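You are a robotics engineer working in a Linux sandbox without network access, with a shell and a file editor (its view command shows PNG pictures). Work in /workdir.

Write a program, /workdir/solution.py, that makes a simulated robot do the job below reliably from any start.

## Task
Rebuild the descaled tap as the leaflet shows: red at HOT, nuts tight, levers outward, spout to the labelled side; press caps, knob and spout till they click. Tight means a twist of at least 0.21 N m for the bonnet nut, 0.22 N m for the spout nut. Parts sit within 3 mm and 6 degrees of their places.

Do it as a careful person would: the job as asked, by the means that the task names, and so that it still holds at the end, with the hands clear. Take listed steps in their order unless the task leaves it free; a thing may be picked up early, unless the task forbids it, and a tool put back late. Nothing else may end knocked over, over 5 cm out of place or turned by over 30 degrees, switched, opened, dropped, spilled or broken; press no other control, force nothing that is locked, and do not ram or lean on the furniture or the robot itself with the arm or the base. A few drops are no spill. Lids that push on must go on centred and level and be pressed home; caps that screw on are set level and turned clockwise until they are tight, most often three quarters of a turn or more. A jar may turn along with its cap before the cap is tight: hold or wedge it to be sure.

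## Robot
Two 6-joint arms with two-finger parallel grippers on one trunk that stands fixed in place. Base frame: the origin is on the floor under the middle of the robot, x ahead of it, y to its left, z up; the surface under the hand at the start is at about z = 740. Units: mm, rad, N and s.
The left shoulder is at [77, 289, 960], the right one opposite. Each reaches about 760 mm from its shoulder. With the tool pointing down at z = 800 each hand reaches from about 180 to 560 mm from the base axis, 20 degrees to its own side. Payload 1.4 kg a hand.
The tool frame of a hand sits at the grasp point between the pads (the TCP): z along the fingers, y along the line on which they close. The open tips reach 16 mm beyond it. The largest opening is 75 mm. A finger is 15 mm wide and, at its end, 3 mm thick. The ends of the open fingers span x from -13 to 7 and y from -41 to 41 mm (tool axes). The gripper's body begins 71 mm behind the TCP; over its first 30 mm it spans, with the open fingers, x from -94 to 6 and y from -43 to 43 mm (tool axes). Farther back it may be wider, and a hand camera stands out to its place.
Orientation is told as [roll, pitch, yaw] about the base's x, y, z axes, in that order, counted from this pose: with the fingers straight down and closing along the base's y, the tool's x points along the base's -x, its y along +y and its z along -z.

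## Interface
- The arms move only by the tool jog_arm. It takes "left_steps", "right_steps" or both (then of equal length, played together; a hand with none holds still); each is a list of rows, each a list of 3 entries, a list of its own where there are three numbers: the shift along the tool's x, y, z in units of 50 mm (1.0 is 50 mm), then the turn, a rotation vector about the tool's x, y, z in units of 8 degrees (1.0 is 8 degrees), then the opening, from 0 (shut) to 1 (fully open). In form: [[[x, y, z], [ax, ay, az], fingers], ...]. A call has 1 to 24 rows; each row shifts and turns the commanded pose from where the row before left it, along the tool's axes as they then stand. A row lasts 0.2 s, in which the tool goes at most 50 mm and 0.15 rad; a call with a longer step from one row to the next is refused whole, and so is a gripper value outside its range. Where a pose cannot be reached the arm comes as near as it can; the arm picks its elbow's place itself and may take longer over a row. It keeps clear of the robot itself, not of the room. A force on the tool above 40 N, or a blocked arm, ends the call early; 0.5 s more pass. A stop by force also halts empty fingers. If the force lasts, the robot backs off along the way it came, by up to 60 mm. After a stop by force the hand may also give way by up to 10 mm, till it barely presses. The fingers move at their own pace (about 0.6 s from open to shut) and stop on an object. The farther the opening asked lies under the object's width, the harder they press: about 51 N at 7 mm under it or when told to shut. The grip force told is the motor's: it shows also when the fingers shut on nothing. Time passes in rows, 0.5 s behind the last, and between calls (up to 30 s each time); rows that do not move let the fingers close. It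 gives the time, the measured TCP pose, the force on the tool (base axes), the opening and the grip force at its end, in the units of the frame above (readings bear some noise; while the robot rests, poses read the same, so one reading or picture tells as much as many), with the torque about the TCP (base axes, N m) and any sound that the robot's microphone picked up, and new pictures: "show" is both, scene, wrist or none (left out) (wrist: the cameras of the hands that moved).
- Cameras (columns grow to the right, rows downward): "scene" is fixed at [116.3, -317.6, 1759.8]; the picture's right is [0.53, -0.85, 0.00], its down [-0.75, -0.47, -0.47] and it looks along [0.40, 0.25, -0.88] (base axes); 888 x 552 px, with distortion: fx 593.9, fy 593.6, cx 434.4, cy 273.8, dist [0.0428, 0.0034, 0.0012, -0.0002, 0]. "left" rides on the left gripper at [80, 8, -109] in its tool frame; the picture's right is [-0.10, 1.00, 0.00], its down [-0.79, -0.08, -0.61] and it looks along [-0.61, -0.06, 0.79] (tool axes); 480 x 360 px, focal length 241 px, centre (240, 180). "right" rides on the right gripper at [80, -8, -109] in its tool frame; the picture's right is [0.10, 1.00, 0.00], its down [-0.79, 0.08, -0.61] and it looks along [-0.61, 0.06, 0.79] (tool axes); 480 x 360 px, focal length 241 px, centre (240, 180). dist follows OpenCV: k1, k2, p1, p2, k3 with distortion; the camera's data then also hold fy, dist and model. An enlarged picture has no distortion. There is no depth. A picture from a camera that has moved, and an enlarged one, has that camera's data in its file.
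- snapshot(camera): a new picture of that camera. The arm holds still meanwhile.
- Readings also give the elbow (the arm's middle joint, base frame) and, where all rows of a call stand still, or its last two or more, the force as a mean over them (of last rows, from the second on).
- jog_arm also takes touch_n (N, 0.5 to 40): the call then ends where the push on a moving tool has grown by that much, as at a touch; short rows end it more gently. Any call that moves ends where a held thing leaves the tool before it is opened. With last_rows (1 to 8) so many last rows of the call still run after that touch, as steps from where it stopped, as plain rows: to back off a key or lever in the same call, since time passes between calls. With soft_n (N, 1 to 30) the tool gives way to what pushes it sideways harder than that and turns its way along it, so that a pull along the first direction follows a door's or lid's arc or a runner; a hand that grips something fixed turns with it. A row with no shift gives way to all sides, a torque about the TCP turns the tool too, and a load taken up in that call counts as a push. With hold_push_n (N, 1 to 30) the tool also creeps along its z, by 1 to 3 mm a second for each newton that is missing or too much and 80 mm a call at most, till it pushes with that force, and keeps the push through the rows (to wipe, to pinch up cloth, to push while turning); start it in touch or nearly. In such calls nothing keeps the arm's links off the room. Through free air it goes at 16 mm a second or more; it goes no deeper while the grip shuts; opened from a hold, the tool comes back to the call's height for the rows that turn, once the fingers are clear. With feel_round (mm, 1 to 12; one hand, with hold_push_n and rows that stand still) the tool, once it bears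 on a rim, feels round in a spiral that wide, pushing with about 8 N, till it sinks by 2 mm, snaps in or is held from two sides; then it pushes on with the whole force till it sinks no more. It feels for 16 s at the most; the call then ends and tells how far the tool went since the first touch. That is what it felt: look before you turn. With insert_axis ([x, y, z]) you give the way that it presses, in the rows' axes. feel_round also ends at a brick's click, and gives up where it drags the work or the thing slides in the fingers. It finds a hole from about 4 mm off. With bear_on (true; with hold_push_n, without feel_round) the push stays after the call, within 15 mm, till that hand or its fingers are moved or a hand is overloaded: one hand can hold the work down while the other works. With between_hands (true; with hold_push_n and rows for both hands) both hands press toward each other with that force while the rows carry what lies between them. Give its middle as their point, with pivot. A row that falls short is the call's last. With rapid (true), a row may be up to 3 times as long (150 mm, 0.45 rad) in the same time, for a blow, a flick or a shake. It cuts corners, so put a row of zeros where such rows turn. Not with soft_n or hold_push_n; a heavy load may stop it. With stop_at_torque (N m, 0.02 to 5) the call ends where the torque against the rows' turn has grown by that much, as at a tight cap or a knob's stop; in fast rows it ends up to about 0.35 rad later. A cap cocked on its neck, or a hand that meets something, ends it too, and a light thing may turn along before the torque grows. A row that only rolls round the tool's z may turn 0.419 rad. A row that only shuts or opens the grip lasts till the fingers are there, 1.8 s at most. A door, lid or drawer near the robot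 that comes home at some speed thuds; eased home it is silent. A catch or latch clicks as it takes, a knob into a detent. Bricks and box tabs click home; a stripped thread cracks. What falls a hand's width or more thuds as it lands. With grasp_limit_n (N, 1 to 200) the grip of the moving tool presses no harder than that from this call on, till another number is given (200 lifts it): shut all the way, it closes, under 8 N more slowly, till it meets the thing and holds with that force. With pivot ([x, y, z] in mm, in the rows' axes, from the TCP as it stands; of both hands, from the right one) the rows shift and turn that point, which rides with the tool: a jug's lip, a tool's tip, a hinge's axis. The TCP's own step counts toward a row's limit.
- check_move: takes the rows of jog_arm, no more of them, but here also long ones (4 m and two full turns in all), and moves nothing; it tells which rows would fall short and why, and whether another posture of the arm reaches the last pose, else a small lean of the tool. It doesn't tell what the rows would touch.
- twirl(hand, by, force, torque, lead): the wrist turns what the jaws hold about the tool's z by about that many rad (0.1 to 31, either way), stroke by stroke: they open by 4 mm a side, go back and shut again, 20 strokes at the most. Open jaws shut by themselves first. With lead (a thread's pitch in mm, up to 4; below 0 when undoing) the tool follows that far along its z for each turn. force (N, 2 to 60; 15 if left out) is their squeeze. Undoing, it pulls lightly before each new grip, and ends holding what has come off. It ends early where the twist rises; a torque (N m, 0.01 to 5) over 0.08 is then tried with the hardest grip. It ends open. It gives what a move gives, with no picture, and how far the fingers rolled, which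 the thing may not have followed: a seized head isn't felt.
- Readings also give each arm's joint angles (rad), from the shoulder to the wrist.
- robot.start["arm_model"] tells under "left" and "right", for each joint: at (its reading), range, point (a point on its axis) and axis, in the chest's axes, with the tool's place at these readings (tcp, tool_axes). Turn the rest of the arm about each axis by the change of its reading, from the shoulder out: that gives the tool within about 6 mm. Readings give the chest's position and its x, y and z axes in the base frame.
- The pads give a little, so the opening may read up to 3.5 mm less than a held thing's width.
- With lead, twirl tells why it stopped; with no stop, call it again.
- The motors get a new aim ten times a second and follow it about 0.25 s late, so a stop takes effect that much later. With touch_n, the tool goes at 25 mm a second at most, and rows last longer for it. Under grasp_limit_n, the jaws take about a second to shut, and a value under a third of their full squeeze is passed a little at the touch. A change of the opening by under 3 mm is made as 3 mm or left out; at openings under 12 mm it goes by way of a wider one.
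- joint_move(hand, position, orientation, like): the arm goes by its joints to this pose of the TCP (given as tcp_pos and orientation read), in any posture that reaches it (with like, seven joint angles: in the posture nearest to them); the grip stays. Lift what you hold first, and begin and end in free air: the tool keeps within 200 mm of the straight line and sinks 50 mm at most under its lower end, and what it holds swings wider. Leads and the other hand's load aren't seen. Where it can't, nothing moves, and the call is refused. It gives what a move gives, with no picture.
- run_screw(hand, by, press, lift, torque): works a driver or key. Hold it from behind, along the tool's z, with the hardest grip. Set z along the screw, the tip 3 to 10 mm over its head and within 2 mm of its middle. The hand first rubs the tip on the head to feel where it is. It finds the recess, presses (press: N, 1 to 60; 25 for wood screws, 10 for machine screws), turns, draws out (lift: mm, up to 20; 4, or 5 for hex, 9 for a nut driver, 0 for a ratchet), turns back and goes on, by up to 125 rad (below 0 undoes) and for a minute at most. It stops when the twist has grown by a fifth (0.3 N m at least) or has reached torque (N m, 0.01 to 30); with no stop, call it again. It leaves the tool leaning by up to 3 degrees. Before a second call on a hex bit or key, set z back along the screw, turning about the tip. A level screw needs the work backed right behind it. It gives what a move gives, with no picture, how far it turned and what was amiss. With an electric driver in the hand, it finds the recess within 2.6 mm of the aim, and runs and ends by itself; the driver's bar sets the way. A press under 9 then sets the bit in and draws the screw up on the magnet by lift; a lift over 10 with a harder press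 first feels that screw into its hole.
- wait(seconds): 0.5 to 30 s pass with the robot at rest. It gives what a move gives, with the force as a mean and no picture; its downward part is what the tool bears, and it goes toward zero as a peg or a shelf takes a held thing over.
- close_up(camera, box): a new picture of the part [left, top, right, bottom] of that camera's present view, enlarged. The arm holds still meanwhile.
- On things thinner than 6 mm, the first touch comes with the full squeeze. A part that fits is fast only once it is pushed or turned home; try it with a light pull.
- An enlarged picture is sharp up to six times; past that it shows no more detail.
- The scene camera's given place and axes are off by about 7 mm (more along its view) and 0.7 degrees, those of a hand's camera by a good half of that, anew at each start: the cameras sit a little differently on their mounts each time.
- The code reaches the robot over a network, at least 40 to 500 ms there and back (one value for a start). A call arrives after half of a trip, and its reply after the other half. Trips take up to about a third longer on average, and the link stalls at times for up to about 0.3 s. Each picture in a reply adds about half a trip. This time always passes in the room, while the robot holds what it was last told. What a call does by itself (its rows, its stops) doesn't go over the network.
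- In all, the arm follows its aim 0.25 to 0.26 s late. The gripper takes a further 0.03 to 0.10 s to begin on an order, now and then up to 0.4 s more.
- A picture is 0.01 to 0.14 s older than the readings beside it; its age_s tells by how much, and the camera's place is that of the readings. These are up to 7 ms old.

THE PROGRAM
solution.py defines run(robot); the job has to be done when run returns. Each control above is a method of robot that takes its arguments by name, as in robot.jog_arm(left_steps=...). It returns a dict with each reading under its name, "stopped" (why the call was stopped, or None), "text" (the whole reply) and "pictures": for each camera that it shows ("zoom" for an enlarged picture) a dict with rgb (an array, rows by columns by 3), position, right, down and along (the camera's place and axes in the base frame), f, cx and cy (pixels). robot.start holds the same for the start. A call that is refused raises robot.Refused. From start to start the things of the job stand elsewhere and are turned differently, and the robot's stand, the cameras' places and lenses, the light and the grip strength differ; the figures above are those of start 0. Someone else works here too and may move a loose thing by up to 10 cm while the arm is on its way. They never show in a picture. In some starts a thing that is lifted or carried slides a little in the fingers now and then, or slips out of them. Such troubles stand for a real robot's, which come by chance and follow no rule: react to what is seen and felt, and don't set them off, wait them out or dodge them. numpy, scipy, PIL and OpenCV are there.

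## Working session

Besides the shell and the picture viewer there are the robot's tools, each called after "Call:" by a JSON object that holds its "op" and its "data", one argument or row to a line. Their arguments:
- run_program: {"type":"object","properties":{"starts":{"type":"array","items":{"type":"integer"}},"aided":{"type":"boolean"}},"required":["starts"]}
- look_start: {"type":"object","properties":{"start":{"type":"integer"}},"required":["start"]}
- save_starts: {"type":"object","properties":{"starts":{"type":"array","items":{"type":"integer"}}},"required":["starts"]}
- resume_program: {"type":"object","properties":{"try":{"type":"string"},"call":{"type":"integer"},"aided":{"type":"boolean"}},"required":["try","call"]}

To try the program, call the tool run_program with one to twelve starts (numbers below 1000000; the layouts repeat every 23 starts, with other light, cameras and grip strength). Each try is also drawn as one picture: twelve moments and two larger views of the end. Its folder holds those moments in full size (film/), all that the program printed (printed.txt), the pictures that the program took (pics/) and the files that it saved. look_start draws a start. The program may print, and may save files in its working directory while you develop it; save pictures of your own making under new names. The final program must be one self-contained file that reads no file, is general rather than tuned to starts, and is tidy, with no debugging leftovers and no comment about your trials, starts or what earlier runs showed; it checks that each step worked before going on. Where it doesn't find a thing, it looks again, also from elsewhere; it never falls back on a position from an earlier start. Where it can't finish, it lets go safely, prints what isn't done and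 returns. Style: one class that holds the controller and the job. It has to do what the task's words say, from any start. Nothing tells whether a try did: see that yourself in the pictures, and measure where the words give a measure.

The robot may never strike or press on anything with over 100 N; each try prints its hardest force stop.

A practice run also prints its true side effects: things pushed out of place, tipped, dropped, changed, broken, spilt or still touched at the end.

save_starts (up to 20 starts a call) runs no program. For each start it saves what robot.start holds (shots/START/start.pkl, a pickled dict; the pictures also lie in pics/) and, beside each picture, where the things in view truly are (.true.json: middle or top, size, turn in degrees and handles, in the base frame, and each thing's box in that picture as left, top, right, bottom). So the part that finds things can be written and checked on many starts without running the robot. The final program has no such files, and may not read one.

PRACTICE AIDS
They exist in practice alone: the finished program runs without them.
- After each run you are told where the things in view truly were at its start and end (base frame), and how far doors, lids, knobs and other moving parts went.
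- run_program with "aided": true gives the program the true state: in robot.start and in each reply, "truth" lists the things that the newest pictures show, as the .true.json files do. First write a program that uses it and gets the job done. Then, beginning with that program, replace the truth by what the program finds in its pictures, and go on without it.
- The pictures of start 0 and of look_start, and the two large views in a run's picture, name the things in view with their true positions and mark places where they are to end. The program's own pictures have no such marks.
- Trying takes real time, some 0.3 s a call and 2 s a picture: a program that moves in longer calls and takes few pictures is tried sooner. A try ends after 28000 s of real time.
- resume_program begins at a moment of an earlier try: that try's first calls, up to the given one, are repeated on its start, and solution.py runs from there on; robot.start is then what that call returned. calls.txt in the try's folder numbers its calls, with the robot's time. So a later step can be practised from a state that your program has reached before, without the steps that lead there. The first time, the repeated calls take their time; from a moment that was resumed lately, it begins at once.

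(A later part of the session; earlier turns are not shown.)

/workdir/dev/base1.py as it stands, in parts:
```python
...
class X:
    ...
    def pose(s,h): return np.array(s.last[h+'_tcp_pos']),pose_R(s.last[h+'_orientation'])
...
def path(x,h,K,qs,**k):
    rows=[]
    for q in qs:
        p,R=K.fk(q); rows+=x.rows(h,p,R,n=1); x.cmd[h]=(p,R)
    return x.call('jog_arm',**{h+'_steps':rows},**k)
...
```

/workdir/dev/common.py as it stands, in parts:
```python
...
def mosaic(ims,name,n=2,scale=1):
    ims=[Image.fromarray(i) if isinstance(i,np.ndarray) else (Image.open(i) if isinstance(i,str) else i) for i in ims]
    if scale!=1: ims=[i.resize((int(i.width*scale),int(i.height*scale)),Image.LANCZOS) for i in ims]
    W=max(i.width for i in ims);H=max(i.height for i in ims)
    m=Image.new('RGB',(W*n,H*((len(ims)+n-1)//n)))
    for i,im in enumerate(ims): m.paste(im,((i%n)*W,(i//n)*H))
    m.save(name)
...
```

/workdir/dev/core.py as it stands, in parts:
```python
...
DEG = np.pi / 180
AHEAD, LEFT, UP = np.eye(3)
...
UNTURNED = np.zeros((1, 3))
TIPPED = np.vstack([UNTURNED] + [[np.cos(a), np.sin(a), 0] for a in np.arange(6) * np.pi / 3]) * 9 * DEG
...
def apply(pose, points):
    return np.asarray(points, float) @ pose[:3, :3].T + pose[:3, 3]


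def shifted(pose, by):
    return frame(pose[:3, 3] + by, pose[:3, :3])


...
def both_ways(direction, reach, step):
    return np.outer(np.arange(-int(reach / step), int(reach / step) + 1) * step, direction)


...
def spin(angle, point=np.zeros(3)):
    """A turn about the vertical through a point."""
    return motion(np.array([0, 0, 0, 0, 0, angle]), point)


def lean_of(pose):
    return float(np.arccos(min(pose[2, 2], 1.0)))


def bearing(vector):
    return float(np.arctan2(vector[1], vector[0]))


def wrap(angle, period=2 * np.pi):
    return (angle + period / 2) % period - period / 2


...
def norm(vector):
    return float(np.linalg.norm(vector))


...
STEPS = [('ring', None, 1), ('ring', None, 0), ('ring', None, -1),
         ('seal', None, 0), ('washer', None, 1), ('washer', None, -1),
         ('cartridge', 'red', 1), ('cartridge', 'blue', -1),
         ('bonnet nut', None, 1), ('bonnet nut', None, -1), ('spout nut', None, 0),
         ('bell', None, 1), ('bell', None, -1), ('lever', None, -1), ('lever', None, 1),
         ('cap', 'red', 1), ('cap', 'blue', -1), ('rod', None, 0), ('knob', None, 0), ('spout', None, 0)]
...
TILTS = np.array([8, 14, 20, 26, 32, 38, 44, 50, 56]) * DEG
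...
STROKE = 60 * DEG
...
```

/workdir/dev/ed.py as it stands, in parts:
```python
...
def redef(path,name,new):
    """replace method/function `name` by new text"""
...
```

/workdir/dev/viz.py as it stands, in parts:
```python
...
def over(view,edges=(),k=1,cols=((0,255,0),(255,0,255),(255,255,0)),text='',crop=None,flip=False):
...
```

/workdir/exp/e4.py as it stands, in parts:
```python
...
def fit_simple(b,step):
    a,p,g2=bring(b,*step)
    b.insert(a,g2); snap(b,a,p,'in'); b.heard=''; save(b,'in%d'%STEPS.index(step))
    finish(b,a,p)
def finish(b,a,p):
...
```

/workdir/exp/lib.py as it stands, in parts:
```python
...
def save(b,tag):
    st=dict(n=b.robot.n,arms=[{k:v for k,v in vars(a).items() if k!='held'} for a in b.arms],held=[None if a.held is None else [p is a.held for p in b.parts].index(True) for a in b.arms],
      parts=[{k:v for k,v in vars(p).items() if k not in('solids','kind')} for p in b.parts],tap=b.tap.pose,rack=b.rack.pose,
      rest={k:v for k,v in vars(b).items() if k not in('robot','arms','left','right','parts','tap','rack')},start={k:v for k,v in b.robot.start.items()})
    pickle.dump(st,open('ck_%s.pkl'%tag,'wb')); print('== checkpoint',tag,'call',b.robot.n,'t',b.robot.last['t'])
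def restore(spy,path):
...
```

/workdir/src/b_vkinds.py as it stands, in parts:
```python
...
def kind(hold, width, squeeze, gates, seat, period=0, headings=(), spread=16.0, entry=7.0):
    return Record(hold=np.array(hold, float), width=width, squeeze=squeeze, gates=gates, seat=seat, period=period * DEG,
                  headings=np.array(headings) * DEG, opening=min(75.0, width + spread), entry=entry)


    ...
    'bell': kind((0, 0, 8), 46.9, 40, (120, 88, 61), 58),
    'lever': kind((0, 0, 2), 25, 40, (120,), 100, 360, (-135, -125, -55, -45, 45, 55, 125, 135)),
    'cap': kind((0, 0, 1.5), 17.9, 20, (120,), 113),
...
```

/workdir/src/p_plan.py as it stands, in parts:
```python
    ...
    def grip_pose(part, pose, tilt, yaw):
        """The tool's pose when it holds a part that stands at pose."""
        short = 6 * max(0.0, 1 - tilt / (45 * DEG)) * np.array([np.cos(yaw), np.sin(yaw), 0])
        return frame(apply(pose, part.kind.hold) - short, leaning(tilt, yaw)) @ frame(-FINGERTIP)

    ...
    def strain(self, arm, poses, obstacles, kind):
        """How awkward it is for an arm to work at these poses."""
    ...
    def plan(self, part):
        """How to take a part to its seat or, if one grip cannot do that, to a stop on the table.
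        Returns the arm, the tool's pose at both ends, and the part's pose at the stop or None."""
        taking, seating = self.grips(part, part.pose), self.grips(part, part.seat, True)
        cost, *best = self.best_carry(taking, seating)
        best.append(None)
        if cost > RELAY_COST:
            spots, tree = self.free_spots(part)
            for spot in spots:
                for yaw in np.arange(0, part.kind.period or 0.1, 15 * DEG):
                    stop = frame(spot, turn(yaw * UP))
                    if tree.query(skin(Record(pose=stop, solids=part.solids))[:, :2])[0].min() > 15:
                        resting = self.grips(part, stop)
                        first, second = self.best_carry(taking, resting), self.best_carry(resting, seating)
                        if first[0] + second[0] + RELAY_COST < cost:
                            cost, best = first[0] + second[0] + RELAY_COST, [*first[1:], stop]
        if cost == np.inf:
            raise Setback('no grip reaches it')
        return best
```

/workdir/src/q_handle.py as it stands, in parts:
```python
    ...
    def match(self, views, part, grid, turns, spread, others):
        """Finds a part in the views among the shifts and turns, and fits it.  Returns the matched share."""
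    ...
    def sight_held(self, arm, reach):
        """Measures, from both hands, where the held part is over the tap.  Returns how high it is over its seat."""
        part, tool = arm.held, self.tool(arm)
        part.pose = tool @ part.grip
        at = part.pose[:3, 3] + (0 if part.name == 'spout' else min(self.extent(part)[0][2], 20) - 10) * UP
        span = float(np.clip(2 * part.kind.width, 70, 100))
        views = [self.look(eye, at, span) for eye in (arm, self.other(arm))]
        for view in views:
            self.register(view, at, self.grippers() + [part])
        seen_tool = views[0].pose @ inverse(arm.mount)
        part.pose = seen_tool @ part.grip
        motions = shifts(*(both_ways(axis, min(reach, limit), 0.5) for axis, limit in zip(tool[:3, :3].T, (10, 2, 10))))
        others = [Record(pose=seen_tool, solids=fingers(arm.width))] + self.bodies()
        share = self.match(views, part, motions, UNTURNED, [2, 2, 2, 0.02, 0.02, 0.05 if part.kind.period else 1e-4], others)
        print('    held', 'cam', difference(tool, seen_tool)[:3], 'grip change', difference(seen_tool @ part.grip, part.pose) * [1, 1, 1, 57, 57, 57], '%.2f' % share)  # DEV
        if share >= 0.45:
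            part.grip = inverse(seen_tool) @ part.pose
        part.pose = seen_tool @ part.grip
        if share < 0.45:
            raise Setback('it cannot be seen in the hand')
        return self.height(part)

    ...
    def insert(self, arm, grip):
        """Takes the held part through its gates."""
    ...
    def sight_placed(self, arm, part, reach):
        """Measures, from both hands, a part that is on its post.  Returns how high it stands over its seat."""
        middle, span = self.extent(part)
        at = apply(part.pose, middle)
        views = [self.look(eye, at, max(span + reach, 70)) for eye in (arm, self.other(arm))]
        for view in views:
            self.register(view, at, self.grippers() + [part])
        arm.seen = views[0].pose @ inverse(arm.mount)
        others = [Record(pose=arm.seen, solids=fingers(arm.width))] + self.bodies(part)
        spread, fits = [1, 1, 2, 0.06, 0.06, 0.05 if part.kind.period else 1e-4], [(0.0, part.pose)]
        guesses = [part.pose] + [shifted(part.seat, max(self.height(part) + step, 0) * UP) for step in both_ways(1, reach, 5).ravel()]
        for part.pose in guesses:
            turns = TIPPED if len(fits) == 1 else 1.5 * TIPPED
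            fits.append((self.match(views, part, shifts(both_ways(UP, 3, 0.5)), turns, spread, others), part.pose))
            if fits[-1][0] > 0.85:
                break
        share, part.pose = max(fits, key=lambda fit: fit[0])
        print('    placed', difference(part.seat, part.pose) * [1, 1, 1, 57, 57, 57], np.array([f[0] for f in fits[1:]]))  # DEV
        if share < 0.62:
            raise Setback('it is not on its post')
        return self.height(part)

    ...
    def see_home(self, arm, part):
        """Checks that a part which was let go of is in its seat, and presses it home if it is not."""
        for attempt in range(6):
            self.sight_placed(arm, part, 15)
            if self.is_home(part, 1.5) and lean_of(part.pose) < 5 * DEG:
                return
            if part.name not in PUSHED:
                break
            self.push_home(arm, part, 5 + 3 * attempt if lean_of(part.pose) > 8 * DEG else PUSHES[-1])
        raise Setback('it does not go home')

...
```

```bash
cd /workdir && cat exp/e4.py exp/lib.py exp/m.py dev/go.sh dev/mk.sh dev/harness.py dev/nv.py dev/ed.py; cat dev/lg.py
```

```text
def bring(b,name,colour,post):
    for k in range(6):
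        p=b.choose(name,colour,b.seat(name,post)); a,g1,g2,stop=b.plan(p); print('##',p.name,post,a.name,'relay' if stop is not None else '','tilt',round(np.arccos(-g1[2,2])/DEG))
        try: b.take(a,p,g1)
        except Setback as e:
            print(e)
            if p.state!='lost': raise
            b.find_lost(p.pose[:3,3]); continue
        OUT.setdefault('v',[]).append((p.name,slim(b.look(a,apply(b.tool(a),FINGERTIP),70))))
        if stop is None: return a,p,g2
        b.put_down(a,stop,g2)
def fit_simple(b,step):
    a,p,g2=bring(b,*step)
    b.insert(a,g2); snap(b,a,p,'in'); b.heard=''; save(b,'in%d'%STEPS.index(step))
    finish(b,a,p)
def finish(b,a,p):
    if 'nut' in p.name:
        b.move(a,shifted(b.seated_tool(a),7*UP),4) if b.height(p)>12 else 0
        b.sight_held(a,7); b.dip(a,b.height(p)-3); print('h',b.sight_held(a,7)); b.screw(a,p,b.tool(a),0)
        b.move(a,shifted(b.tool(a),40*UP),7); b.see_home(a,p); snap(b,a,p,'done'); p.state='fitted'; p.pose=p.seat; return
    if p.name not in SOFT:
        if p.name not in PUSHED: b.move(a,shifted(b.seated_tool(a),1*UP),4)
        b.bear_down(a,p.pose[:3,3],lambda: (b.sight_held(a,7),b.is_home(p,.8))[1])
    b.let_go(a,p.pose)
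    if p.name=='washer':
        b.move(a,b.raised(a,b.tool(a),TABLE+200),15)
        for y in (1,-1): OUT['v'].append(('bore',slim(b.look(a,apply(b.tap.pose,[0,76*y,75]),45))))
    else:
        b.see_home(a,p)
        snap(b,a,p,'done')
    p.state='fitted'; p.pose=p.seat
def slim(v): return Record(**{k:x for k,x in vars(v).items() if k not in('image','maps')})
NOTES=[]
def _note(self,tag,views,bodies,others,share):
    for v in views:
        k=len(NOTES); e=outline(v,bodies,others)
        NOTES.append(dict(k=k,tag=tag,n=self.robot.n,name=getattr(bodies[-1],'name','tap'),share=share,view=slim(v),edges=e.astype('f'),poses=[(getattr(x,'name','tap'),x.pose.copy()) for x in bodies],
            arms=[(self.tool(a),a.width) for a in self.arms]))
TapBuilder.note=_note; OUT['notes']=NOTES
def save(b,tag):
    st=dict(n=b.robot.n,arms=[{k:v for k,v in vars(a).items() if k!='held'} for a in b.arms],held=[None if a.held is None else [p is a.held for p in b.parts].index(True) for a in b.arms],
      parts=[{k:v for k,v in vars(p).items() if k not in('solids','kind')} for p in b.parts],tap=b.tap.pose,rack=b.rack.pose,
      rest={k:v for k,v in vars(b).items() if k not in('robot','arms','left','right','parts','tap','rack')},start={k:v for k,v in b.robot.start.items()})
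    pickle.dump(st,open('ck_%s.pkl'%tag,'wb')); print('== checkpoint',tag,'call',b.robot.n,'t',b.robot.last['t'])
def restore(spy,path):
    st=pickle.load(open(path,'rb')); now=spy.start; spy.n=st.get('n',0); spy.start=st['start']; b=TapBuilder(spy); vars(b).update(st['rest']); b.tap=Record(pose=st['tap'],solids=tap_solids()); b.rack=Record(pose=st['rack'],solids=rack_solids())
    b.parts=[Record(**p,solids=SHAPES[p['name']],kind=KINDS[p['name']]) for p in st['parts']]
    for p in b.parts:
        if p.seat is not None:
            p.seat=p.seat.copy(); p.seat[2,3]=TABLE+p.kind.seat
            if p.state=='fitted': p.pose=p.seat
    for a,d,h in zip(b.arms,st['arms'],st['held']): vars(a).update(d); a.held=None if h is None else b.parts[h]
    if 'left_tcp_pos' in now:
        for a in b.arms: b.read(a,now)
    return b
def snap(b,a,p,t,span=70):
    at=apply(p.seat,b.extent(p)[0]) if p.name not in SOFT else p.seat[:3,3]*[1,1,0]+[0,0,TABLE+76]
    for e in (a,b.other(a)): OUT.setdefault('v',[]).append((p.name+' '+t,slim(b.look(e,at,span))))
def main(spy):
    b=restore(spy,'/workdir/runs/033_start4/ck_10.pkl')
    for i in range(11,17):
        fit_simple(b,STEPS[i]); save(b,str(i))
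#!/bin/bash
# go.sh RUN TAG FIRST LAST
cd /workdir
cat > exp/m.py <<X
def main(spy):
    b=restore(spy,'/workdir/runs/$1/ck_$2.pkl')
    for i in range($3,$4):
        fit_simple(b,STEPS[i]); save(b,str(i))
X
dev/mk.sh exp/lib.py exp/e4.py exp/m.py && grep "== checkpoint $2 " runs/$1/printed.txt
#!/bin/bash
# usage: mk.sh experiment.py   (no argument: final program)
cd /workdir
cat src/*.py > dev/core.py
if [ -n "$1" ]; then cat dev/core.py dev/harness.py "$@" > solution.py; else cat dev/core.py > solution.py; fi
python3 -m py_compile solution.py

import pickle, time, traceback, os
np.set_printoptions(precision=2,suppress=True,linewidth=200)
class Spy:
    def __init__(s,robot): s.r=robot; s.start=robot.start; s.Refused=robot.Refused; s.log=[]; s.n=0; s.tag=None; s.last=robot.start
    def __getattr__(s,name):
        def f(**k):
            r=getattr(s.r,name)(**k); s.n+=1
            if 'left_tcp_pos' in r: s.last=r
            ex=[l for l in r.get('text','').split('\n') if l and not l.startswith(('left_','right_','chest','t:')) and 'joints allow' not in l and l!='taken' and 'of its own' not in l and 'pics/' not in l and 'picture' not in l.lower()]
            if ex or r.get('stopped'): print('   [%d]'%s.n,name,r.get('stopped') or '',ex)
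            s.log.append(dict(n=s.n,name=name,args=k,tag=s.tag,reply={a:b for a,b in r.items() if a!='pictures'}))
            return r
        return f
OUT={}
def run(robot):
    spy=Spy(robot); t0=time.time()
    try: main(spy)
    except Exception: traceback.print_exc(file=__import__('sys').stdout)
    finally:
        pickle.dump(dict(start={k:v for k,v in robot.start.items()},log=spy.log,out=OUT),open('log.pkl','wb')); print('calls',spy.n,'sim t',spy.last['t'],'real',round(time.time()-t0),'cpu',round(time.process_time()))
from viz import *
import sys
L=pickle.load(open(sys.argv[1]+'/log.pkl','rb')); N=L['out']['notes']
if len(sys.argv)==2: print(' '.join('%d:%s/%s/%.2f'%(n['k'],n['tag'][0],n['name'][:4],n['share']) for n in N)); sys.exit()
ks=[]
for a in sys.argv[2].split(','):
    ks+=list(range(int(a.split(':')[0]),int(a.split(':')[1]))) if ':' in a else [int(a)]
plain='p' in sys.argv[3:]; sc=[float(x) for x in sys.argv[3:] if x[0] in '01']; sc=sc[0] if sc else .8
ims=[over(N[k]['view'],[] if plain else [N[k]['edges']],k=sc*480/N[k]['view'].rgb.shape[1],flip=N[k]['view'].rgb.shape[1]!=888,text='%d n%d %s %s %.2f'%(N[k]['k'],N[k]['n'],N[k]['tag'],N[k]['name'],N[k]['share'])) for k in ks]
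mosaic(ims,'m1.png',max(1,int(1560/(480*sc))))
def sub(path,old,new):
    path='/workdir/'+path; s=open(path).read(); assert s.count(old)==1,(path,old,s.count(old)); open(path,'w').write(s.replace(old,new))
def redef(path,name,new):
    """replace method/function `name` by new text"""
    import re
    path='/workdir/'+path; L=open(path).read().split('\n')
    i=[k for k,l in enumerate(L) if re.match(r'\s*def %s\('%name,l) and len(l)-len(l.lstrip())<=4]; assert len(i)==1,(name,i); i=i[0]
    ind=len(L[i])-len(L[i].lstrip()); j=i+1
    while j<len(L) and (not L[j].strip() or len(L[j])-len(L[j].lstrip())>ind): j+=1
    while not L[j-1].strip(): j-=1
    if L[i-1].strip()=='@staticmethod': i-=1
    new=new.strip('\n')
    open(path,'w').write('\n'.join(L[:i]+([new] if new else [])+L[j+(0 if new else 1):]))
from viz import *
import sys
L=pickle.load(open(sys.argv[1]+'/log.pkl','rb')); a,z=map(int,sys.argv[2].split(':')); h=sys.argv[3] if len(sys.argv)>3 else 'right'
q0=None
for e in L['log']:
    r=e['reply']
    if a<=e['n']<=z and h+'_tcp_pos' in r and e['name']!='close_up':
        q=np.array(r[h+'_joint angles'])[JOINTS]; 
        print(e['n'],e['name'][:4],len(e['args'].get(h+'_steps',[])),np.array(r[h+'_tcp_pos']).round(1),(np.array(r[h+'_orientation'])/DEG).round(1),'dq',None if q0 is None else ((q-q0)*1000).round().astype(int),'w',r[h+'_width'],r[h+'_grasp_force'],'F',np.array(r[h+'_contact_force']).round().astype(int),'Tz',r[h+'_wrist_torque'][2]); q0=q
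```

```bash
cd /workdir && sed -n '/lever/,$p' runs/034_start4/printed.txt | head -80; python3 dev/nv.py runs/034_start4; ls *.png shots/4 shots/4/pics; cat dev/viz.py
```

```text
## lever -1 right  tilt 32
    take 40 [ 664.23 -217.77  740.58] [ 0.76  6.43 46.1  -0.58 -0.35  0.4 ]
    take 14 [ 662.39 -216.52  740.34] [ 3.49  0.15 19.27 -0.16 -0.7   0.19]
    take 3 [ 661.44 -214.86  740.14] [ 2.17  0.11  6.5   0.04 -0.37  0.04]
    settled [-1.21  0.27  0.87 -0.65  0.46  0.24]
    width 23.3 36.7
    held cam [ 0.6  -1.23 -0.71] grip change [-3.31 -2.18  2.39  0.08 -0.25  0.84] 0.76
    line_up 120 h 16.0 [  2.53   6.64 -11.99   0.37   0.09  -0.8 ]
    held cam [-0.14 -0.43 -1.41] grip change [ 0.5   0.34 -0.25 -0.03 -0.35  1.18] 0.71
    line_up 120 h 2.6 [ 0.23 -0.87 -0.   -0.55 -0.45 -1.55]
    held cam [-0.3  -0.46 -1.02] grip change [ 0.09 -0.11 -0.08 -0.78 -0.28 -0.07] 0.69
    line_up 120 h 2.8 [ 0.2  -0.03 -0.    0.5  -0.12 -1.57]
      dip lead 27 left -6.0 [-2.6  0.4  0.3]
    held cam [ 0.59 -0.87 -0.01] grip change [-0.15 -0.28  0.11 -1.22 -0.38 -0.36] 0.68
    gate 120 sunk 12.5 at -8.7 [-0.19 -0.3   0.   -1.95  0.85  0.  ]
== checkpoint in13 call 1334 t 2496.9
    bear 2 [-2.  -0.1  3.3]
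    held cam [ 1.15 -0.78 -0.4 ] grip change [-0.47 -0.58  0.19  0.04  0.4   0.69] 0.67
    placed [ 0.2   1.92  0.41  9.82  0.03 -1.7 ] [0.55 0.6  0.6  0.6  0.6  0.68 0.51 0.4 ]
Traceback (most recent call last):
  File "solution.py", line 1592, in run
    try: main(spy)
         ~~~~^^^^^
  File "solution.py", line 1657, in main
    fit_simple(b,STEPS[i]); save(b,str(i))
    ~~~~~~~~~~^^^^^^^^^^^^
  File "solution.py", line 1637, in fit_simple
    finish(b,a,p)
    ~~~~~~^^^^^^^
  File "solution.py", line 1651, in finish
    b.see_home(a,p)
    ~~~~~~~~~~^^^^^
  File "solution.py", line 1492, in see_home
    raise Setback('it does not go home')
<run_path>.Setback: it does not go home
calls 1343 sim t 2508.5 real 273 cpu 29
0:m/bell/0.88 1:m/bell/0.80 2:m/bell/0.82 3:r/spou/0.88 4:r/spou/0.90 5:m/bell/0.87 6:m/bell/0.87 7:r/spou/0.83 8:r/spou/0.95 9:m/bell/0.86 10:m/bell/0.86 11:r/spou/0.84 12:r/spou/0.92 13:m/bell/0.85 14:m/bell/0.85 15:r/spou/0.84 16:r/spou/0.89 17:m/bell/0.89 18:m/bell/0.89 19:r/spou/0.92 20:r/spou/0.89 21:m/bell/0.88 22:m/bell/0.88 23:r/spou/0.83 24:r/spou/0.88 25:m/bell/0.88 26:m/bell/0.88 27:r/spou/0.87 28:r/spou/0.86 29:m/bell/0.86 30:m/bell/0.86 31:r/spou/0.84 32:r/spou/0.86 33:m/bell/0.88 34:m/bell/0.88 35:r/spou/0.86 36:r/spou/0.88 37:m/bell/0.85 38:m/bell/0.85 39:r/spou/0.86 40:r/spou/0.90 41:m/bell/0.86 42:m/bell/0.86 43:r/spou/0.89 44:r/spou/0.88 45:m/bell/0.86 46:m/bell/0.86 47:r/spou/0.88 48:r/spou/0.96 49:m/bell/0.86 50:m/bell/0.86 51:r/spou/0.86 52:r/spou/0.95 53:m/bell/0.85 54:m/bell/0.85 55:r/spou/0.78 56:r/spou/0.90 57:m/bell/0.87 58:m/bell/0.87 59:m/bell/0.84 60:m/bell/0.85 61:m/bell/0.80 62:r/bell/0.77 63:r/bell/0.87 64:m/bell/0.86 65:m/bell/0.86 66:r/bell/0.73 67:r/bell/0.83 68:m/bell/0.87 69:m/bell/0.87 70:r/bell/0.74 71:r/bell/0.82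 72:m/bell/0.86 73:m/bell/0.86 74:r/bell/0.77 75:r/bell/0.83 76:m/bell/0.86 77:m/bell/0.86 78:r/bell/0.78 79:r/bell/0.92 80:m/bell/0.85 81:m/bell/0.85 82:r/bell/0.82 83:r/bell/0.93 84:m/bell/0.88 85:m/bell/0.88 86:r/bell/0.84 87:r/bell/0.95 88:m/bell/0.82 89:m/bell/0.82 90:r/bell/0.86 91:r/bell/0.95 92:m/bell/0.81 93:m/bell/0.81 94:r/bell/0.84 95:r/bell/0.94 96:m/bell/0.80 97:m/bell/0.80 98:r/bell/0.84 99:r/bell/0.94 100:m/bell/0.88 101:m/bell/0.88 102:r/bell/0.82 103:r/bell/0.93 104:m/bell/0.87 105:m/bell/0.87 106:m/leve/0.89 107:m/leve/0.80 108:m/leve/0.79 109:r/bell/0.84 110:r/bell/0.95 111:m/leve/0.76 112:m/leve/0.76 113:r/bell/0.81 114:r/bell/0.94 115:m/leve/0.71 116:m/leve/0.71 117:r/bell/0.82 118:r/bell/0.92 119:m/leve/0.69 120:m/leve/0.69 121:r/bell/0.82 122:r/bell/0.94 123:m/leve/0.68 124:m/leve/0.68 125:r/bell/0.80 126:r/bell/0.93 127:m/leve/0.67 128:m/leve/0.67 129:r/bell/0.78 130:r/bell/0.91 131:m/leve/0.55 132:m/leve/0.55 133:m/leve/0.60 134:m/leve/0.60 135:m/leve/0.60 136:m/leve/0.60 137:m/leve/0.60 138:m/leve/0.60 139:m/leve/0.60 140:m/leve/0.60 141:m/leve/0.68 142:m/leve/0.68 143:m/leve/0.51 144:m/leve/0.51 145:m/leve/0.40 146:m/leve/0.40
m.png
m1.png
m2.png
m3.png

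shots/4:
pics
start.pkl

shots/4/pics:
000_left.json
000_left.png
000_left.true.json
000_right.json
000_right.png
000_right.true.json
000_scene.json
000_scene.png
000_scene.true.json
import sys; sys.path.insert(0,'/workdir/dev')
from core import *
from common import mosaic, plots, load_pic
import pickle, time, glob, json
np.set_printoptions(precision=2,suppress=True,linewidth=200)
class Fake:
    def __init__(s,start): s.start=start
def bright(rgb): 
    g=np.median(rgb); return np.clip(255*(rgb/255.)**(np.log(.5)/np.log(max(g,20)/255)),0,255).astype(np.uint8)
def over(view,edges=(),k=1,cols=((0,255,0),(255,0,255),(255,255,0)),text='',crop=None,flip=False):
    im=cv2.resize(bright(view.rgb),None,fx=k,fy=k,interpolation=cv2.INTER_CUBIC)
    for e,c in zip(edges,cols*9):
        for u in project(view,e[:,:3]):
            x,y=((u+.5)*k-.5).round().astype(int)
            if 0<x<im.shape[1] and 0<y<im.shape[0]: im[y-1:y+1,x-1:x+1]=c
    if crop is not None:
        u=((project(view,crop[0])+.5)*k).astype(int); h=crop[1]; im=np.pad(im,((h,h),(h,h),(0,0))); u=np.clip(u,0,[im.shape[1]-2*h,im.shape[0]-2*h]); im=im[u[1]:u[1]+2*h,u[0]:u[0]+2*h].copy()
    if flip: im=im[::-1,::-1].copy()
    cv2.putText(im,text,(4,14),0,.5,(255,255,255),1,cv2.LINE_AA); return im
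```

```bash
cd /workdir && python3 dev/nv.py runs/034_start4 106,107,108,111,112,127,128,141,142 1.05
```

```text
(no output)
```

View /workdir/m1.png

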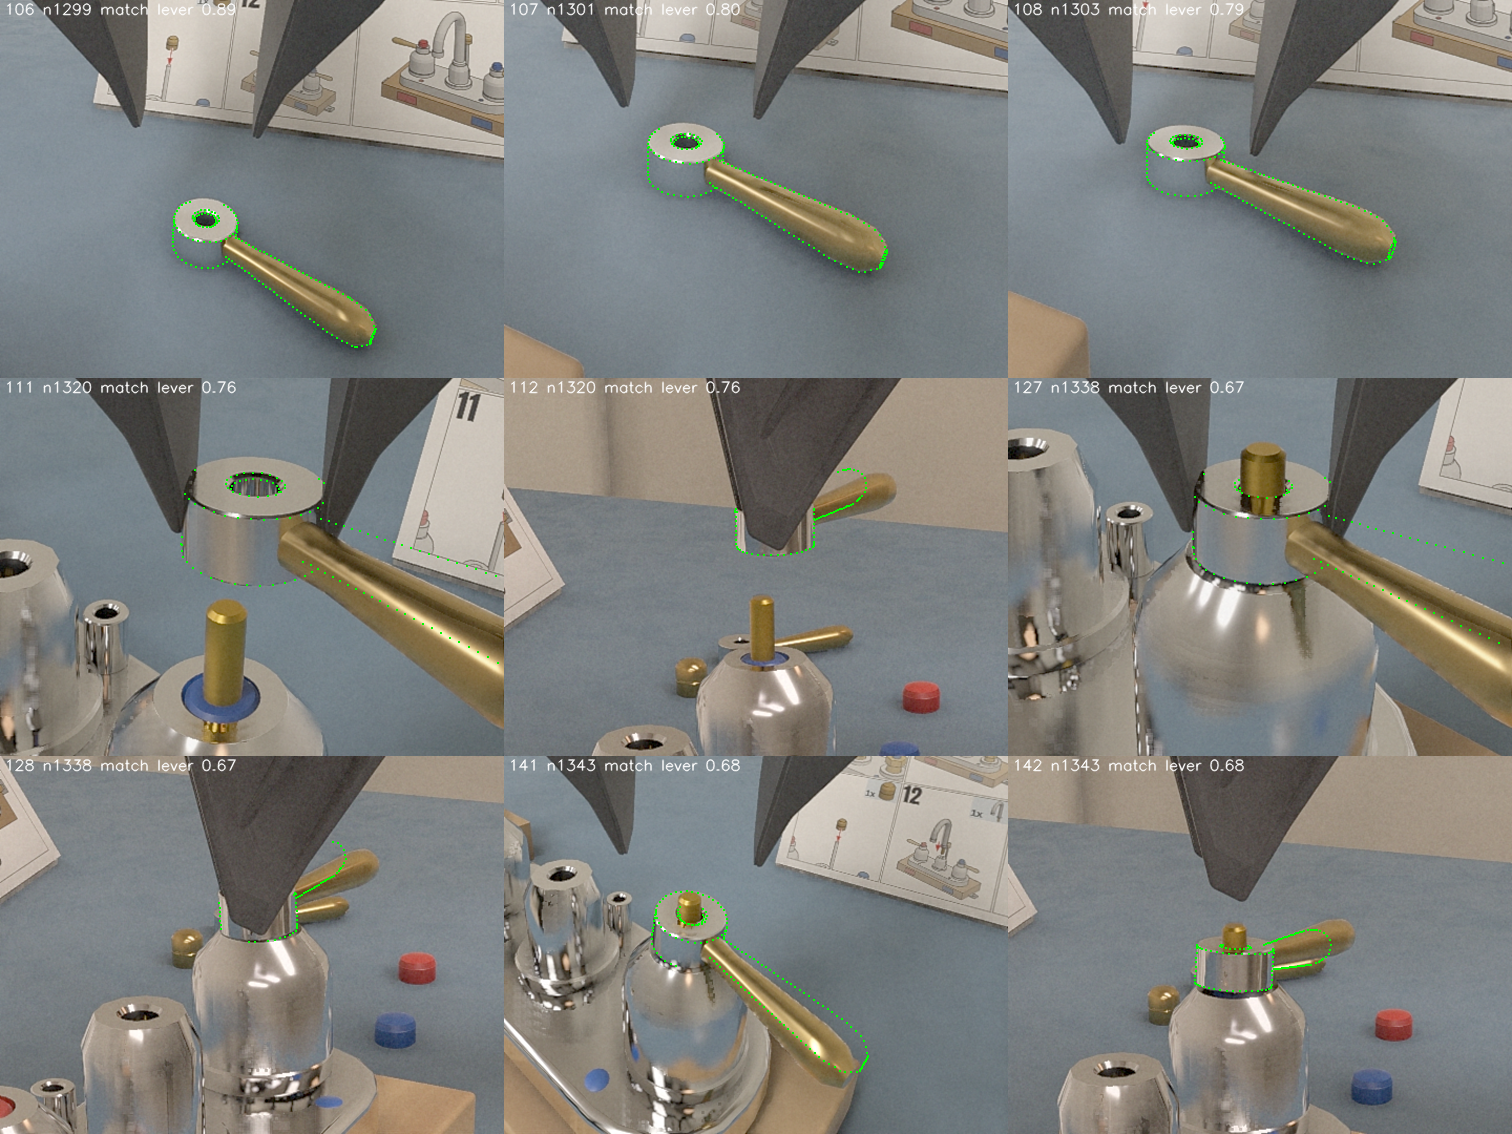

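View /workdir/start0/pics/000_scene.png

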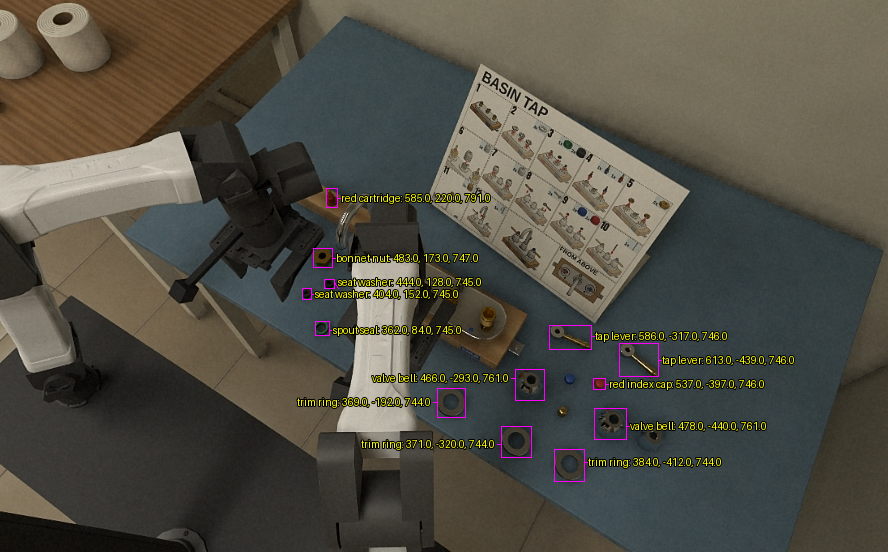

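```bash
cd /workdir && cat > /tmp/e.py <<'X'
import sys; sys.path.insert(0,'/workdir/dev'); from ed import *
sub('src/b_vkinds.py',"(-135, -125, -55, -45, 45, 55, 125, 135)","[*range(-30, 31, 15), *range(135, 226, 15)]")
redef('src/p_plan.py','grips','''
    def grips(self, part, pose, seated=False, strains=None):
        """The ways to hold a part at a pose, by the name of the grip: for each the cost, the arm and the tool's pose.
        A part can be carried from one pose to another with a grip of the same name."""
        point, obstacles = apply(pose, part.kind.hold), self.obstacles(part)
        aside = np.linalg.norm(obstacles[:, :2] - point[:2], axis=1)
        obstacles = obstacles[(aside > 27) | ((aside > 14) & (obstacles[:, 2] > point[2]))]
        screwed, keyed = seated and 'nut' in part.name, part.kind.period > np.pi
        lifts = (0, 25, part.kind.gates[0] - part.kind.seat + 25 if seated else 50)
        found, strains = {}, {} if strains is None else strains
        for arm in [self.right] if screwed else self.arms:
            heading = bearing(point - arm.points[0])
            if norm((point - arm.points[0])[:2]) > 720:
                continue
            if part.kind.period and not screwed:
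                yaws = bearing(pose[:3, 0]) + part.kind.headings
            else:
                yaws = heading + np.arange(-75, 76, 15) * DEG
            for tilt in TILTS:
                for index, yaw in enumerate(yaws):
                    swing = wrap(yaw - heading - screwed * STROKE / 2)
                    grip, place = self.grip_pose(part, pose, tilt, yaw), (arm.name, tilt, round(swing, 3))
                    if place not in strains:
                        poses = [shifted(grip, lift * UP) for lift in lifts] + [spin(-STROKE, point) @ grip] * screwed
                        strains[place] = np.inf if abs(swing) > 2 else self.strain(arm, poses, obstacles, part.kind)
                    cost = strains[place] + swing ** 2 + (tilt / (30 * DEG) - 0.5) ** 2
                    name = arm.name, tilt, index if keyed else 0
                    if cost < found.get(name, (np.inf,))[0]:
                        found[name] = cost, arm, grip
        return found
''')
sub('src/p_plan.py',"""            for spot in spots:
                for yaw""","""            for spot in spots:
                strains = {}
                for yaw""")
sub('src/p_plan.py',"resting = self.grips(part, stop)","resting = self.grips(part, stop, strains=strains)")
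sub('src/q_handle.py',"""        span = float(np.clip(2 * part.kind.width, 70, 100))
""","""        span = float(np.clip(2 * part.kind.width, 70, 100))
        if part.name == 'lever':
            at, span = apply(part.pose, 20 * AHEAD), 90.0
""")
sub('src/q_handle.py',"""        share = self.match(views, part, motions, UNTURNED, [2,""","""        turns = both_ways(UP, 2 * reach * DEG * (part.kind.period > np.pi), 3 * DEG)
        share = self.match(views, part, motions, turns, [2,""")
sub('src/q_handle.py',"""            turns = TIPPED if len(fits) == 1 else 1.5 * TIPPED
""","""            turns = TIPPED if len(fits) == 1 else 1.5 * TIPPED
            if part.kind.period > np.pi:
                turns = both_ways(UP, 24 * DEG, 2 * DEG)
""")
X
python3 /tmp/e.py && dev/go.sh 034_start4 12 13 17
```

```text
== checkpoint 12 call 1295 t 2432.7
```

Call:
{"op": "resume_program", "data": {
  "try": "034_start4",
  "call": 1295
}}

```text
start 4: the program ran to its end; ended at 2497 s after 39 calls; force stops 0; side effects: none; picture: runs/035_start4/film.png
truly, at the start (base frame, mm): trim ring middle [406.0, -224.0, 744.0], turned -99.0 degrees; trim ring middle [378.0, -322.0, 744.0], turned -89.0 degrees; trim ring middle [421.0, -468.0, 744.0], turned -68.0 degrees; seat washer middle [407.0, 106.0, 745.0], turned -110.0 degrees; red cartridge middle [585.0, 220.0, 791.0], turned -90.0 degrees; valve bell middle [456.0, -318.0, 761.0], turned -94.0 degrees; tap lever middle [654.0, -234.0, 746.0], turned -107.0 degrees; seat washer middle [395.0, 159.0, 745.0], turned -57.0 degrees; blue cartridge middle [585.0, 275.0, 791.0], turned -90.0 degrees; valve bell middle [466.0, -394.0, 761.0], turned -99.0 degrees; tap lever middle [647.0, -447.0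, 746.0], turned -127.0 degrees; spout seal middle [421.0, 46.0, 745.0], turned -59.0 degrees; lift rod middle [585.0, 165.0, 785.0], turned -90.0 degrees; bonnet nut middle [490.0, 169.0, 747.0], turned -106.0 degrees; red index cap middle [553.0, -404.0, 746.0], turned -92.0 degrees; bonnet nut middle [437.0, 271.0, 747.0], turned -120.0 degrees
truly, at the end (base frame, mm): trim ring middle [519.0, -101.0, 794.0], turned -101.0 degrees; trim ring middle [519.0, -24.0, 794.0], turned -54.0 degrees; trim ring middle [520.0, -176.0, 794.0], turned -29.0 degrees; red cartridge middle [520.0, -24.0, 833.0], turned -118.0 degrees; valve bell middle [519.0, -24.0, 819.0], turned -58.0 degrees; tap lever middle [520.0, -202.0, 845.0], turned -89.0 degrees; blue cartridge middle [520.0, -176.0, 833.0], turned -134.0 degrees; valve bell middle [519.0, -176.0, 819.0], turned -70.0 degrees; tap lever middle [647.0, -447.0, 746.0], turned -127.0 degrees; lift rod middle [585.0, 165.0, 785.0], turned -90.0 degrees; bonnet nut middle [520.0, -176.0, 821.0], turned -44.0 degrees; red index cap middle [553.0, -404.0, 746.0], turned -92.0 degrees; bonnet nut middle [520.0, -24.0, 821.0], turned -90.0 degrees; blue index cap middle [533.0, -327.0, 746.0], turned -83.0 degrees; spout nut middle [520.0, -100.0, 818.0], turned -36.0 degrees; swan neck spout middle [535.0, 110.0, 832.0], turned -90.0 degrees
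## lever -1 right  tilt 32
    take 40 [ 664.63 -218.56  741.2 ] [-1.79  6.74 42.89 -0.86 -0.31 -0.11]
    take 14 [ 663.42 -218.35  741.44] [-0.52 -1.42 15.77 -0.8   0.18  0.75]
    take 3 [ 662.52 -217.43  740.87] [-1.79 -0.63  2.66 -0.19  0.34  0.05]
    settled [-0.75 -0.05 -0.46 -0.55  0.23 -0.09]
    width 23.7 37.1
    held cam [ 0.39 -1.71 -0.54] grip change [-0.1   0.24  1.6   0.63 -0.73 -5.75] 0.82
    line_up 120 h 12.9 [ 0.45  3.29 -8.85 -0.34 -0.02  5.92]
    held cam [-0.13 -1.88 -0.43] grip change [ 0.45  0.7  -0.37  0.65 -0.14  0.68] 0.81
    line_up 120 h 3.0 [ 0.2  -0.27 -0.   -0.   -0.48 -0.92]
      dip lead 27 left 3.9 [-0.7 -0.2  0.9]
      dip lead 31 left -5.0 [-1.3 -1.2 -0.5]
    held cam [ 0.9  -0.85 -0.27] grip change [-0.55 -0.81  0.36 -0.69  0.25 -0.51] 0.84
    gate 120 sunk 12.5 at -9.0 [-0.51  0.22  0.   -0.83  1.96  0.  ]
== checkpoint in13 call 1325 t 2483.8
    bear 2 [-1.6  0.2  5.3]
    held cam [0.6  0.28 0.16] grip change [-0.19 -0.15  0.11 -0.1   0.17 -0.  ] 0.80
    placed [-0.48  1.18  0.78  5.26  1.02  0.78] [0.76 0.9 ]
Traceback (most recent call last):
  File "solution.py", line 1599, in run
    try: main(spy)
         ~~~~^^^^^
  File "solution.py", line 1664, in main
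    fit_simple(b,STEPS[i]); save(b,str(i))
    ~~~~~~~~~~^^^^^^^^^^^^
  File "solution.py", line 1644, in fit_simple
    finish(b,a,p)
    ~~~~~~^^^^^^^
  File "solution.py", line 1658, in finish
    b.see_home(a,p)
    ~~~~~~~~~~^^^^^
  File "solution.py", line 1499, in see_home
    raise Setback('it does not go home')
<run_path>.Setback: it does not go home
calls 1334 sim t 2495.9 real 74 cpu 9
```

```bash
cd /workdir && python3 dev/nv.py runs/035_start4; python3 - <<'X'
import sys; sys.path.insert(0,'dev')
from viz import *
L=pickle.load(open('runs/035_start4/log.pkl','rb')); N=L['out']['notes']
ims=[over(n['view'],e,k=1.6,flip=True) for n in N[-2:] for e in ([],[n['edges']])]
mosaic(ims,'m1.png',2)
X
```

```text
0:m/leve/0.81 1:m/leve/0.87 2:m/leve/0.85 3:r/bell/0.81 4:r/bell/0.92 5:m/leve/0.82 6:m/leve/0.82 7:r/bell/0.80 8:r/bell/0.92 9:m/leve/0.81 10:m/leve/0.81 11:r/bell/0.83 12:r/bell/0.92 13:m/leve/0.84 14:m/leve/0.84 15:r/bell/0.82 16:r/bell/0.89 17:m/leve/0.80 18:m/leve/0.80 19:r/bell/0.78 20:r/bell/0.89 21:m/leve/0.76 22:m/leve/0.76 23:m/leve/0.90 24:m/leve/0.90
```

View /workdir/m1.png

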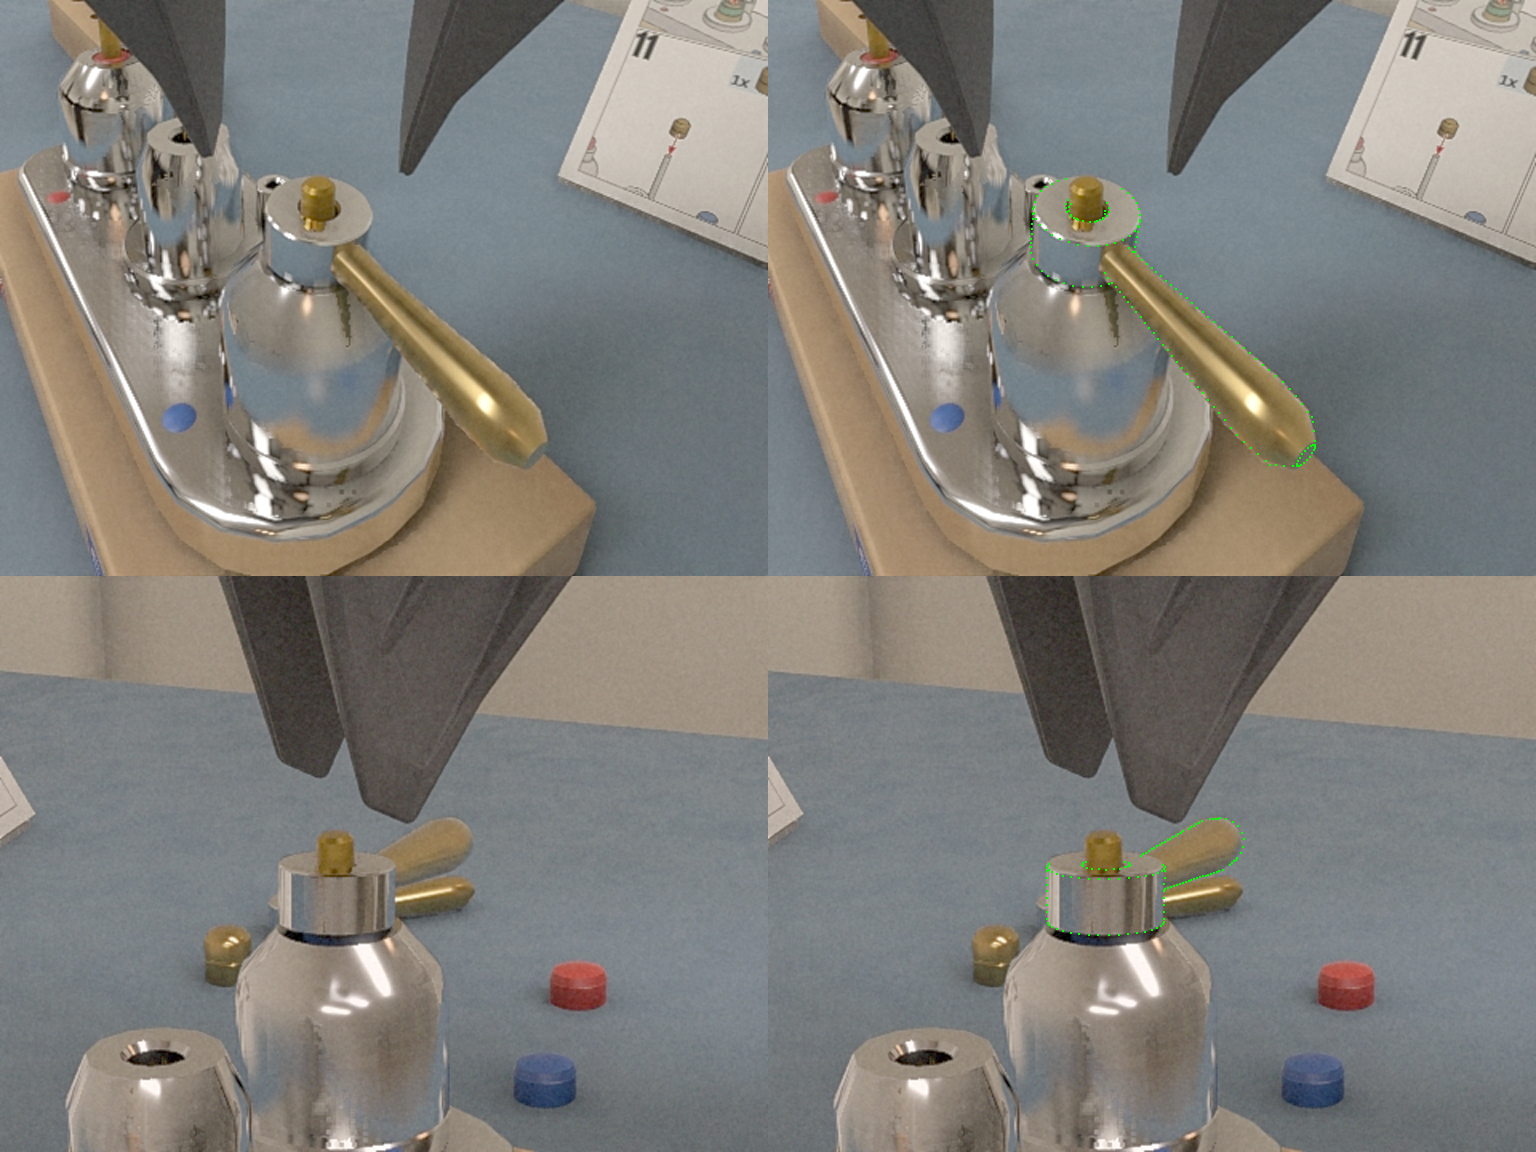

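```bash
cd /workdir && cat > /tmp/e.py <<'X'
import sys; sys.path.insert(0,'/workdir/dev'); from ed import *
sub('src/q_handle.py',"lean_of(part.pose) < 5 * DEG:","lean_of(part.pose) < (8 if part.name == 'lever' else 5) * DEG:")
X
python3 /tmp/e.py && cat > exp/m.py <<'X'
def main(spy):
    b=restore(spy,'/workdir/runs/035_start4/ck_in13.pkl')
    finish(b,b.right,b.right.held); save(b,'13')
    for i in range(14,20):
        fit_simple(b,STEPS[i]); save(b,str(i))
X
dev/mk.sh exp/lib.py exp/e4.py exp/m.py
```

```text
(no output)
```

Call:
{"op": "resume_program", "data": {
  "try": "035_start4",
  "call": 1325
}}

```text
start 4: the program ran to its end; ended at 2779 s after 173 calls; force stops 0; side effects: tap button hot is still touched; tap lever cold is still touched; picture: runs/036_start4/film.png
truly, at the start (base frame, mm): trim ring middle [406.0, -224.0, 744.0], turned -99.0 degrees; trim ring middle [378.0, -322.0, 744.0], turned -89.0 degrees; trim ring middle [421.0, -468.0, 744.0], turned -68.0 degrees; seat washer middle [407.0, 106.0, 745.0], turned -110.0 degrees; red cartridge middle [585.0, 220.0, 791.0], turned -90.0 degrees; valve bell middle [456.0, -318.0, 761.0], turned -94.0 degrees; tap lever middle [654.0, -234.0, 746.0], turned -107.0 degrees; seat washer middle [395.0, 159.0, 745.0], turned -57.0 degrees; blue cartridge middle [585.0, 275.0, 791.0], turned -90.0 degrees; valve bell middle [466.0, -394.0, 761.0], turned -99.0 degrees; tap lever middle [647.0, -447.0, 746.0], turned -127.0 degrees; spout seal middle [421.0, 46.0, 745.0], turned -59.0 degrees; lift rod middle [585.0, 165.0, 785.0], turned -90.0 degrees; bonnet nut middle [490.0, 169.0, 747.0], turned -106.0 degrees; red index cap middle [553.0, -404.0, 746.0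], turned -92.0 degrees; bonnet nut middle [437.0, 271.0, 747.0], turned -120.0 degrees
truly, at the end (base frame, mm): trim ring middle [519.0, -101.0, 794.0], turned -101.0 degrees; trim ring middle [519.0, -24.0, 794.0], turned -54.0 degrees; trim ring middle [520.0, -176.0, 794.0], turned -29.0 degrees; red cartridge middle [520.0, -24.0, 833.0], turned -118.0 degrees; valve bell middle [519.0, -24.0, 819.0], turned -58.0 degrees; tap lever middle [520.0, -202.0, 845.0], turned -90.0 degrees; blue cartridge middle [520.0, -176.0, 833.0], turned -134.0 degrees; valve bell middle [519.0, -176.0, 819.0], turned -70.0 degrees; tap lever middle [520.0, 2.0, 847.0], turned 90.0 degrees; lift rod middle [585.0, 165.0, 785.0], turned -90.0 degrees; red index cap middle [520.0, -24.0, 860.0], turned -48.0 degrees; blue index cap middle [533.0, -327.0, 746.0], turned -83.0 degrees; spout nut middle [520.0, -100.0, 818.0], turned -36.0 degrees; swan neck spout middle [535.0, 110.0, 832.0], turned -90.0 degrees; rod knob middle [665.0, -377.0, 749.0], turned -107.0 degrees; leaflet middle [882.0, -280.0, 873.0], turned -79.0 degrees
 -0.43 -0.   -0.97  0.13  0.  ]
    held cam [ 0.07 -2.03 -2.7 ] grip change [-1.54 -0.99  1.11  0.03  0.55  0.  ] 0.97
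    line_up 120 h 4.4 [ 0.1   0.11 -0.   -0.68 -0.89  0.04]
      dip lead 27 left 2.9 [-2.7 -3.3 -0.4]
      dip lead 31 left 0.9 [-3.5 -2.1  0.7]
    held cam [-0.15 -2.45  0.05] grip change [ 0.7   0.45 -0.62 -0.41 -0.24 -0.  ] 0.97
    gate 120 sunk 11.3 at -4.7 [-0.38  0.15  0.   -0.74  1.38 -0.  ]
== checkpoint in15 call 1471 t 2749.4
    bear 2 [-3.5 -1.7  2.2]
    held cam [ 0.45 -2.19 -0.03] grip change [-0.14 -0.18  0.14 -0.25 -0.09 -0.  ] 0.99
    bear 5 [-3.6 -2.9  5.5]
    held cam [ 0.91 -1.93  0.91] grip change [-0.21 -0.15  0.18  0.1   0.04  0.  ] 0.99
    bear 8 [-1.8 -1.4  9.5]
    held cam [ 1.11 -2.36  2.22] grip change [-0.04 -0.02  0.04  0.07 -0.03  0.  ] 0.96
   [1481] jog_arm  ['heard: snap']
    bear 11 [ 0.5 -0.5 11.3]
    held cam [ 1.37 -3.39  2.66] grip change [ 0.62  0.46 -0.14  0.54 -0.59  0.  ] 0.96
    bear 15 [-1.5 -1.7 15.6]
    held cam [ 2.87 -1.97  4.  ] grip change [-0.61 -0.5   1.42 -0.06 -0.2   0.  ] 0.96
    bear 19 [-1.9 -0.7 20.6]
    held cam [ 4.11 -1.84  5.71] grip change [-0.1  -0.07  0.28 -0.15  0.02 -0.  ] 0.97
    bear 23 [-1.3 -1.2 25.3]
    held cam [ 1.64 -4.38  0.83] grip change [ 1.34  0.98 -0.94  0.34 -0.31 -0.  ] 0.94
    bear 27 [ 0.2  0.4 28.3]
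    held cam [ 4.98 -3.8   4.41] grip change [-2.54 -1.67 -9.05 -0.05  0.1  -0.  ] 0.69
    bear 31 [-1.4 -0.3 32.5]
    held cam [ 6.21 -1.61  3.61] grip change [ 4.54 -0.    9.02  0.    0.    0.  ] 0.00
Traceback (most recent call last):
  File "solution.py", line 1599, in run
    try: main(spy)
         ~~~~^^^^^
  File "solution.py", line 1665, in main
    fit_simple(b,STEPS[i]); save(b,str(i))
    ~~~~~~~~~~^^^^^^^^^^^^
  File "solution.py", line 1644, in fit_simple
    finish(b,a,p)
    ~~~~~~^^^^^^^
  File "solution.py", line 1652, in finish
    b.bear_down(a,p.pose[:3,3],lambda: (b.sight_held(a,7),b.is_home(p,.8))[1])
    ~~~~~~~~~~~^^^^^^^^^^^^^^^^^^^^^^^^^^^^^^^^^^^^^^^^^^^^^^^^^^^^^^^^^^^^^^^
  File "solution.py", line 805, in bear_down
    if done():
       ~~~~^^
  File "solution.py", line 1652, in <lambda>
    b.bear_down(a,p.pose[:3,3],lambda: (b.sight_held(a,7),b.is_home(p,.8))[1])
                                        ~~~~~~~~~~~~^^^^^
  File "solution.py", line 1304, in sight_held
    raise Setback('it cannot be seen in the hand')
<run_path>.Setback: it cannot be seen in the hand
calls 1498 sim t 2777.9 real 313 cpu 41
```

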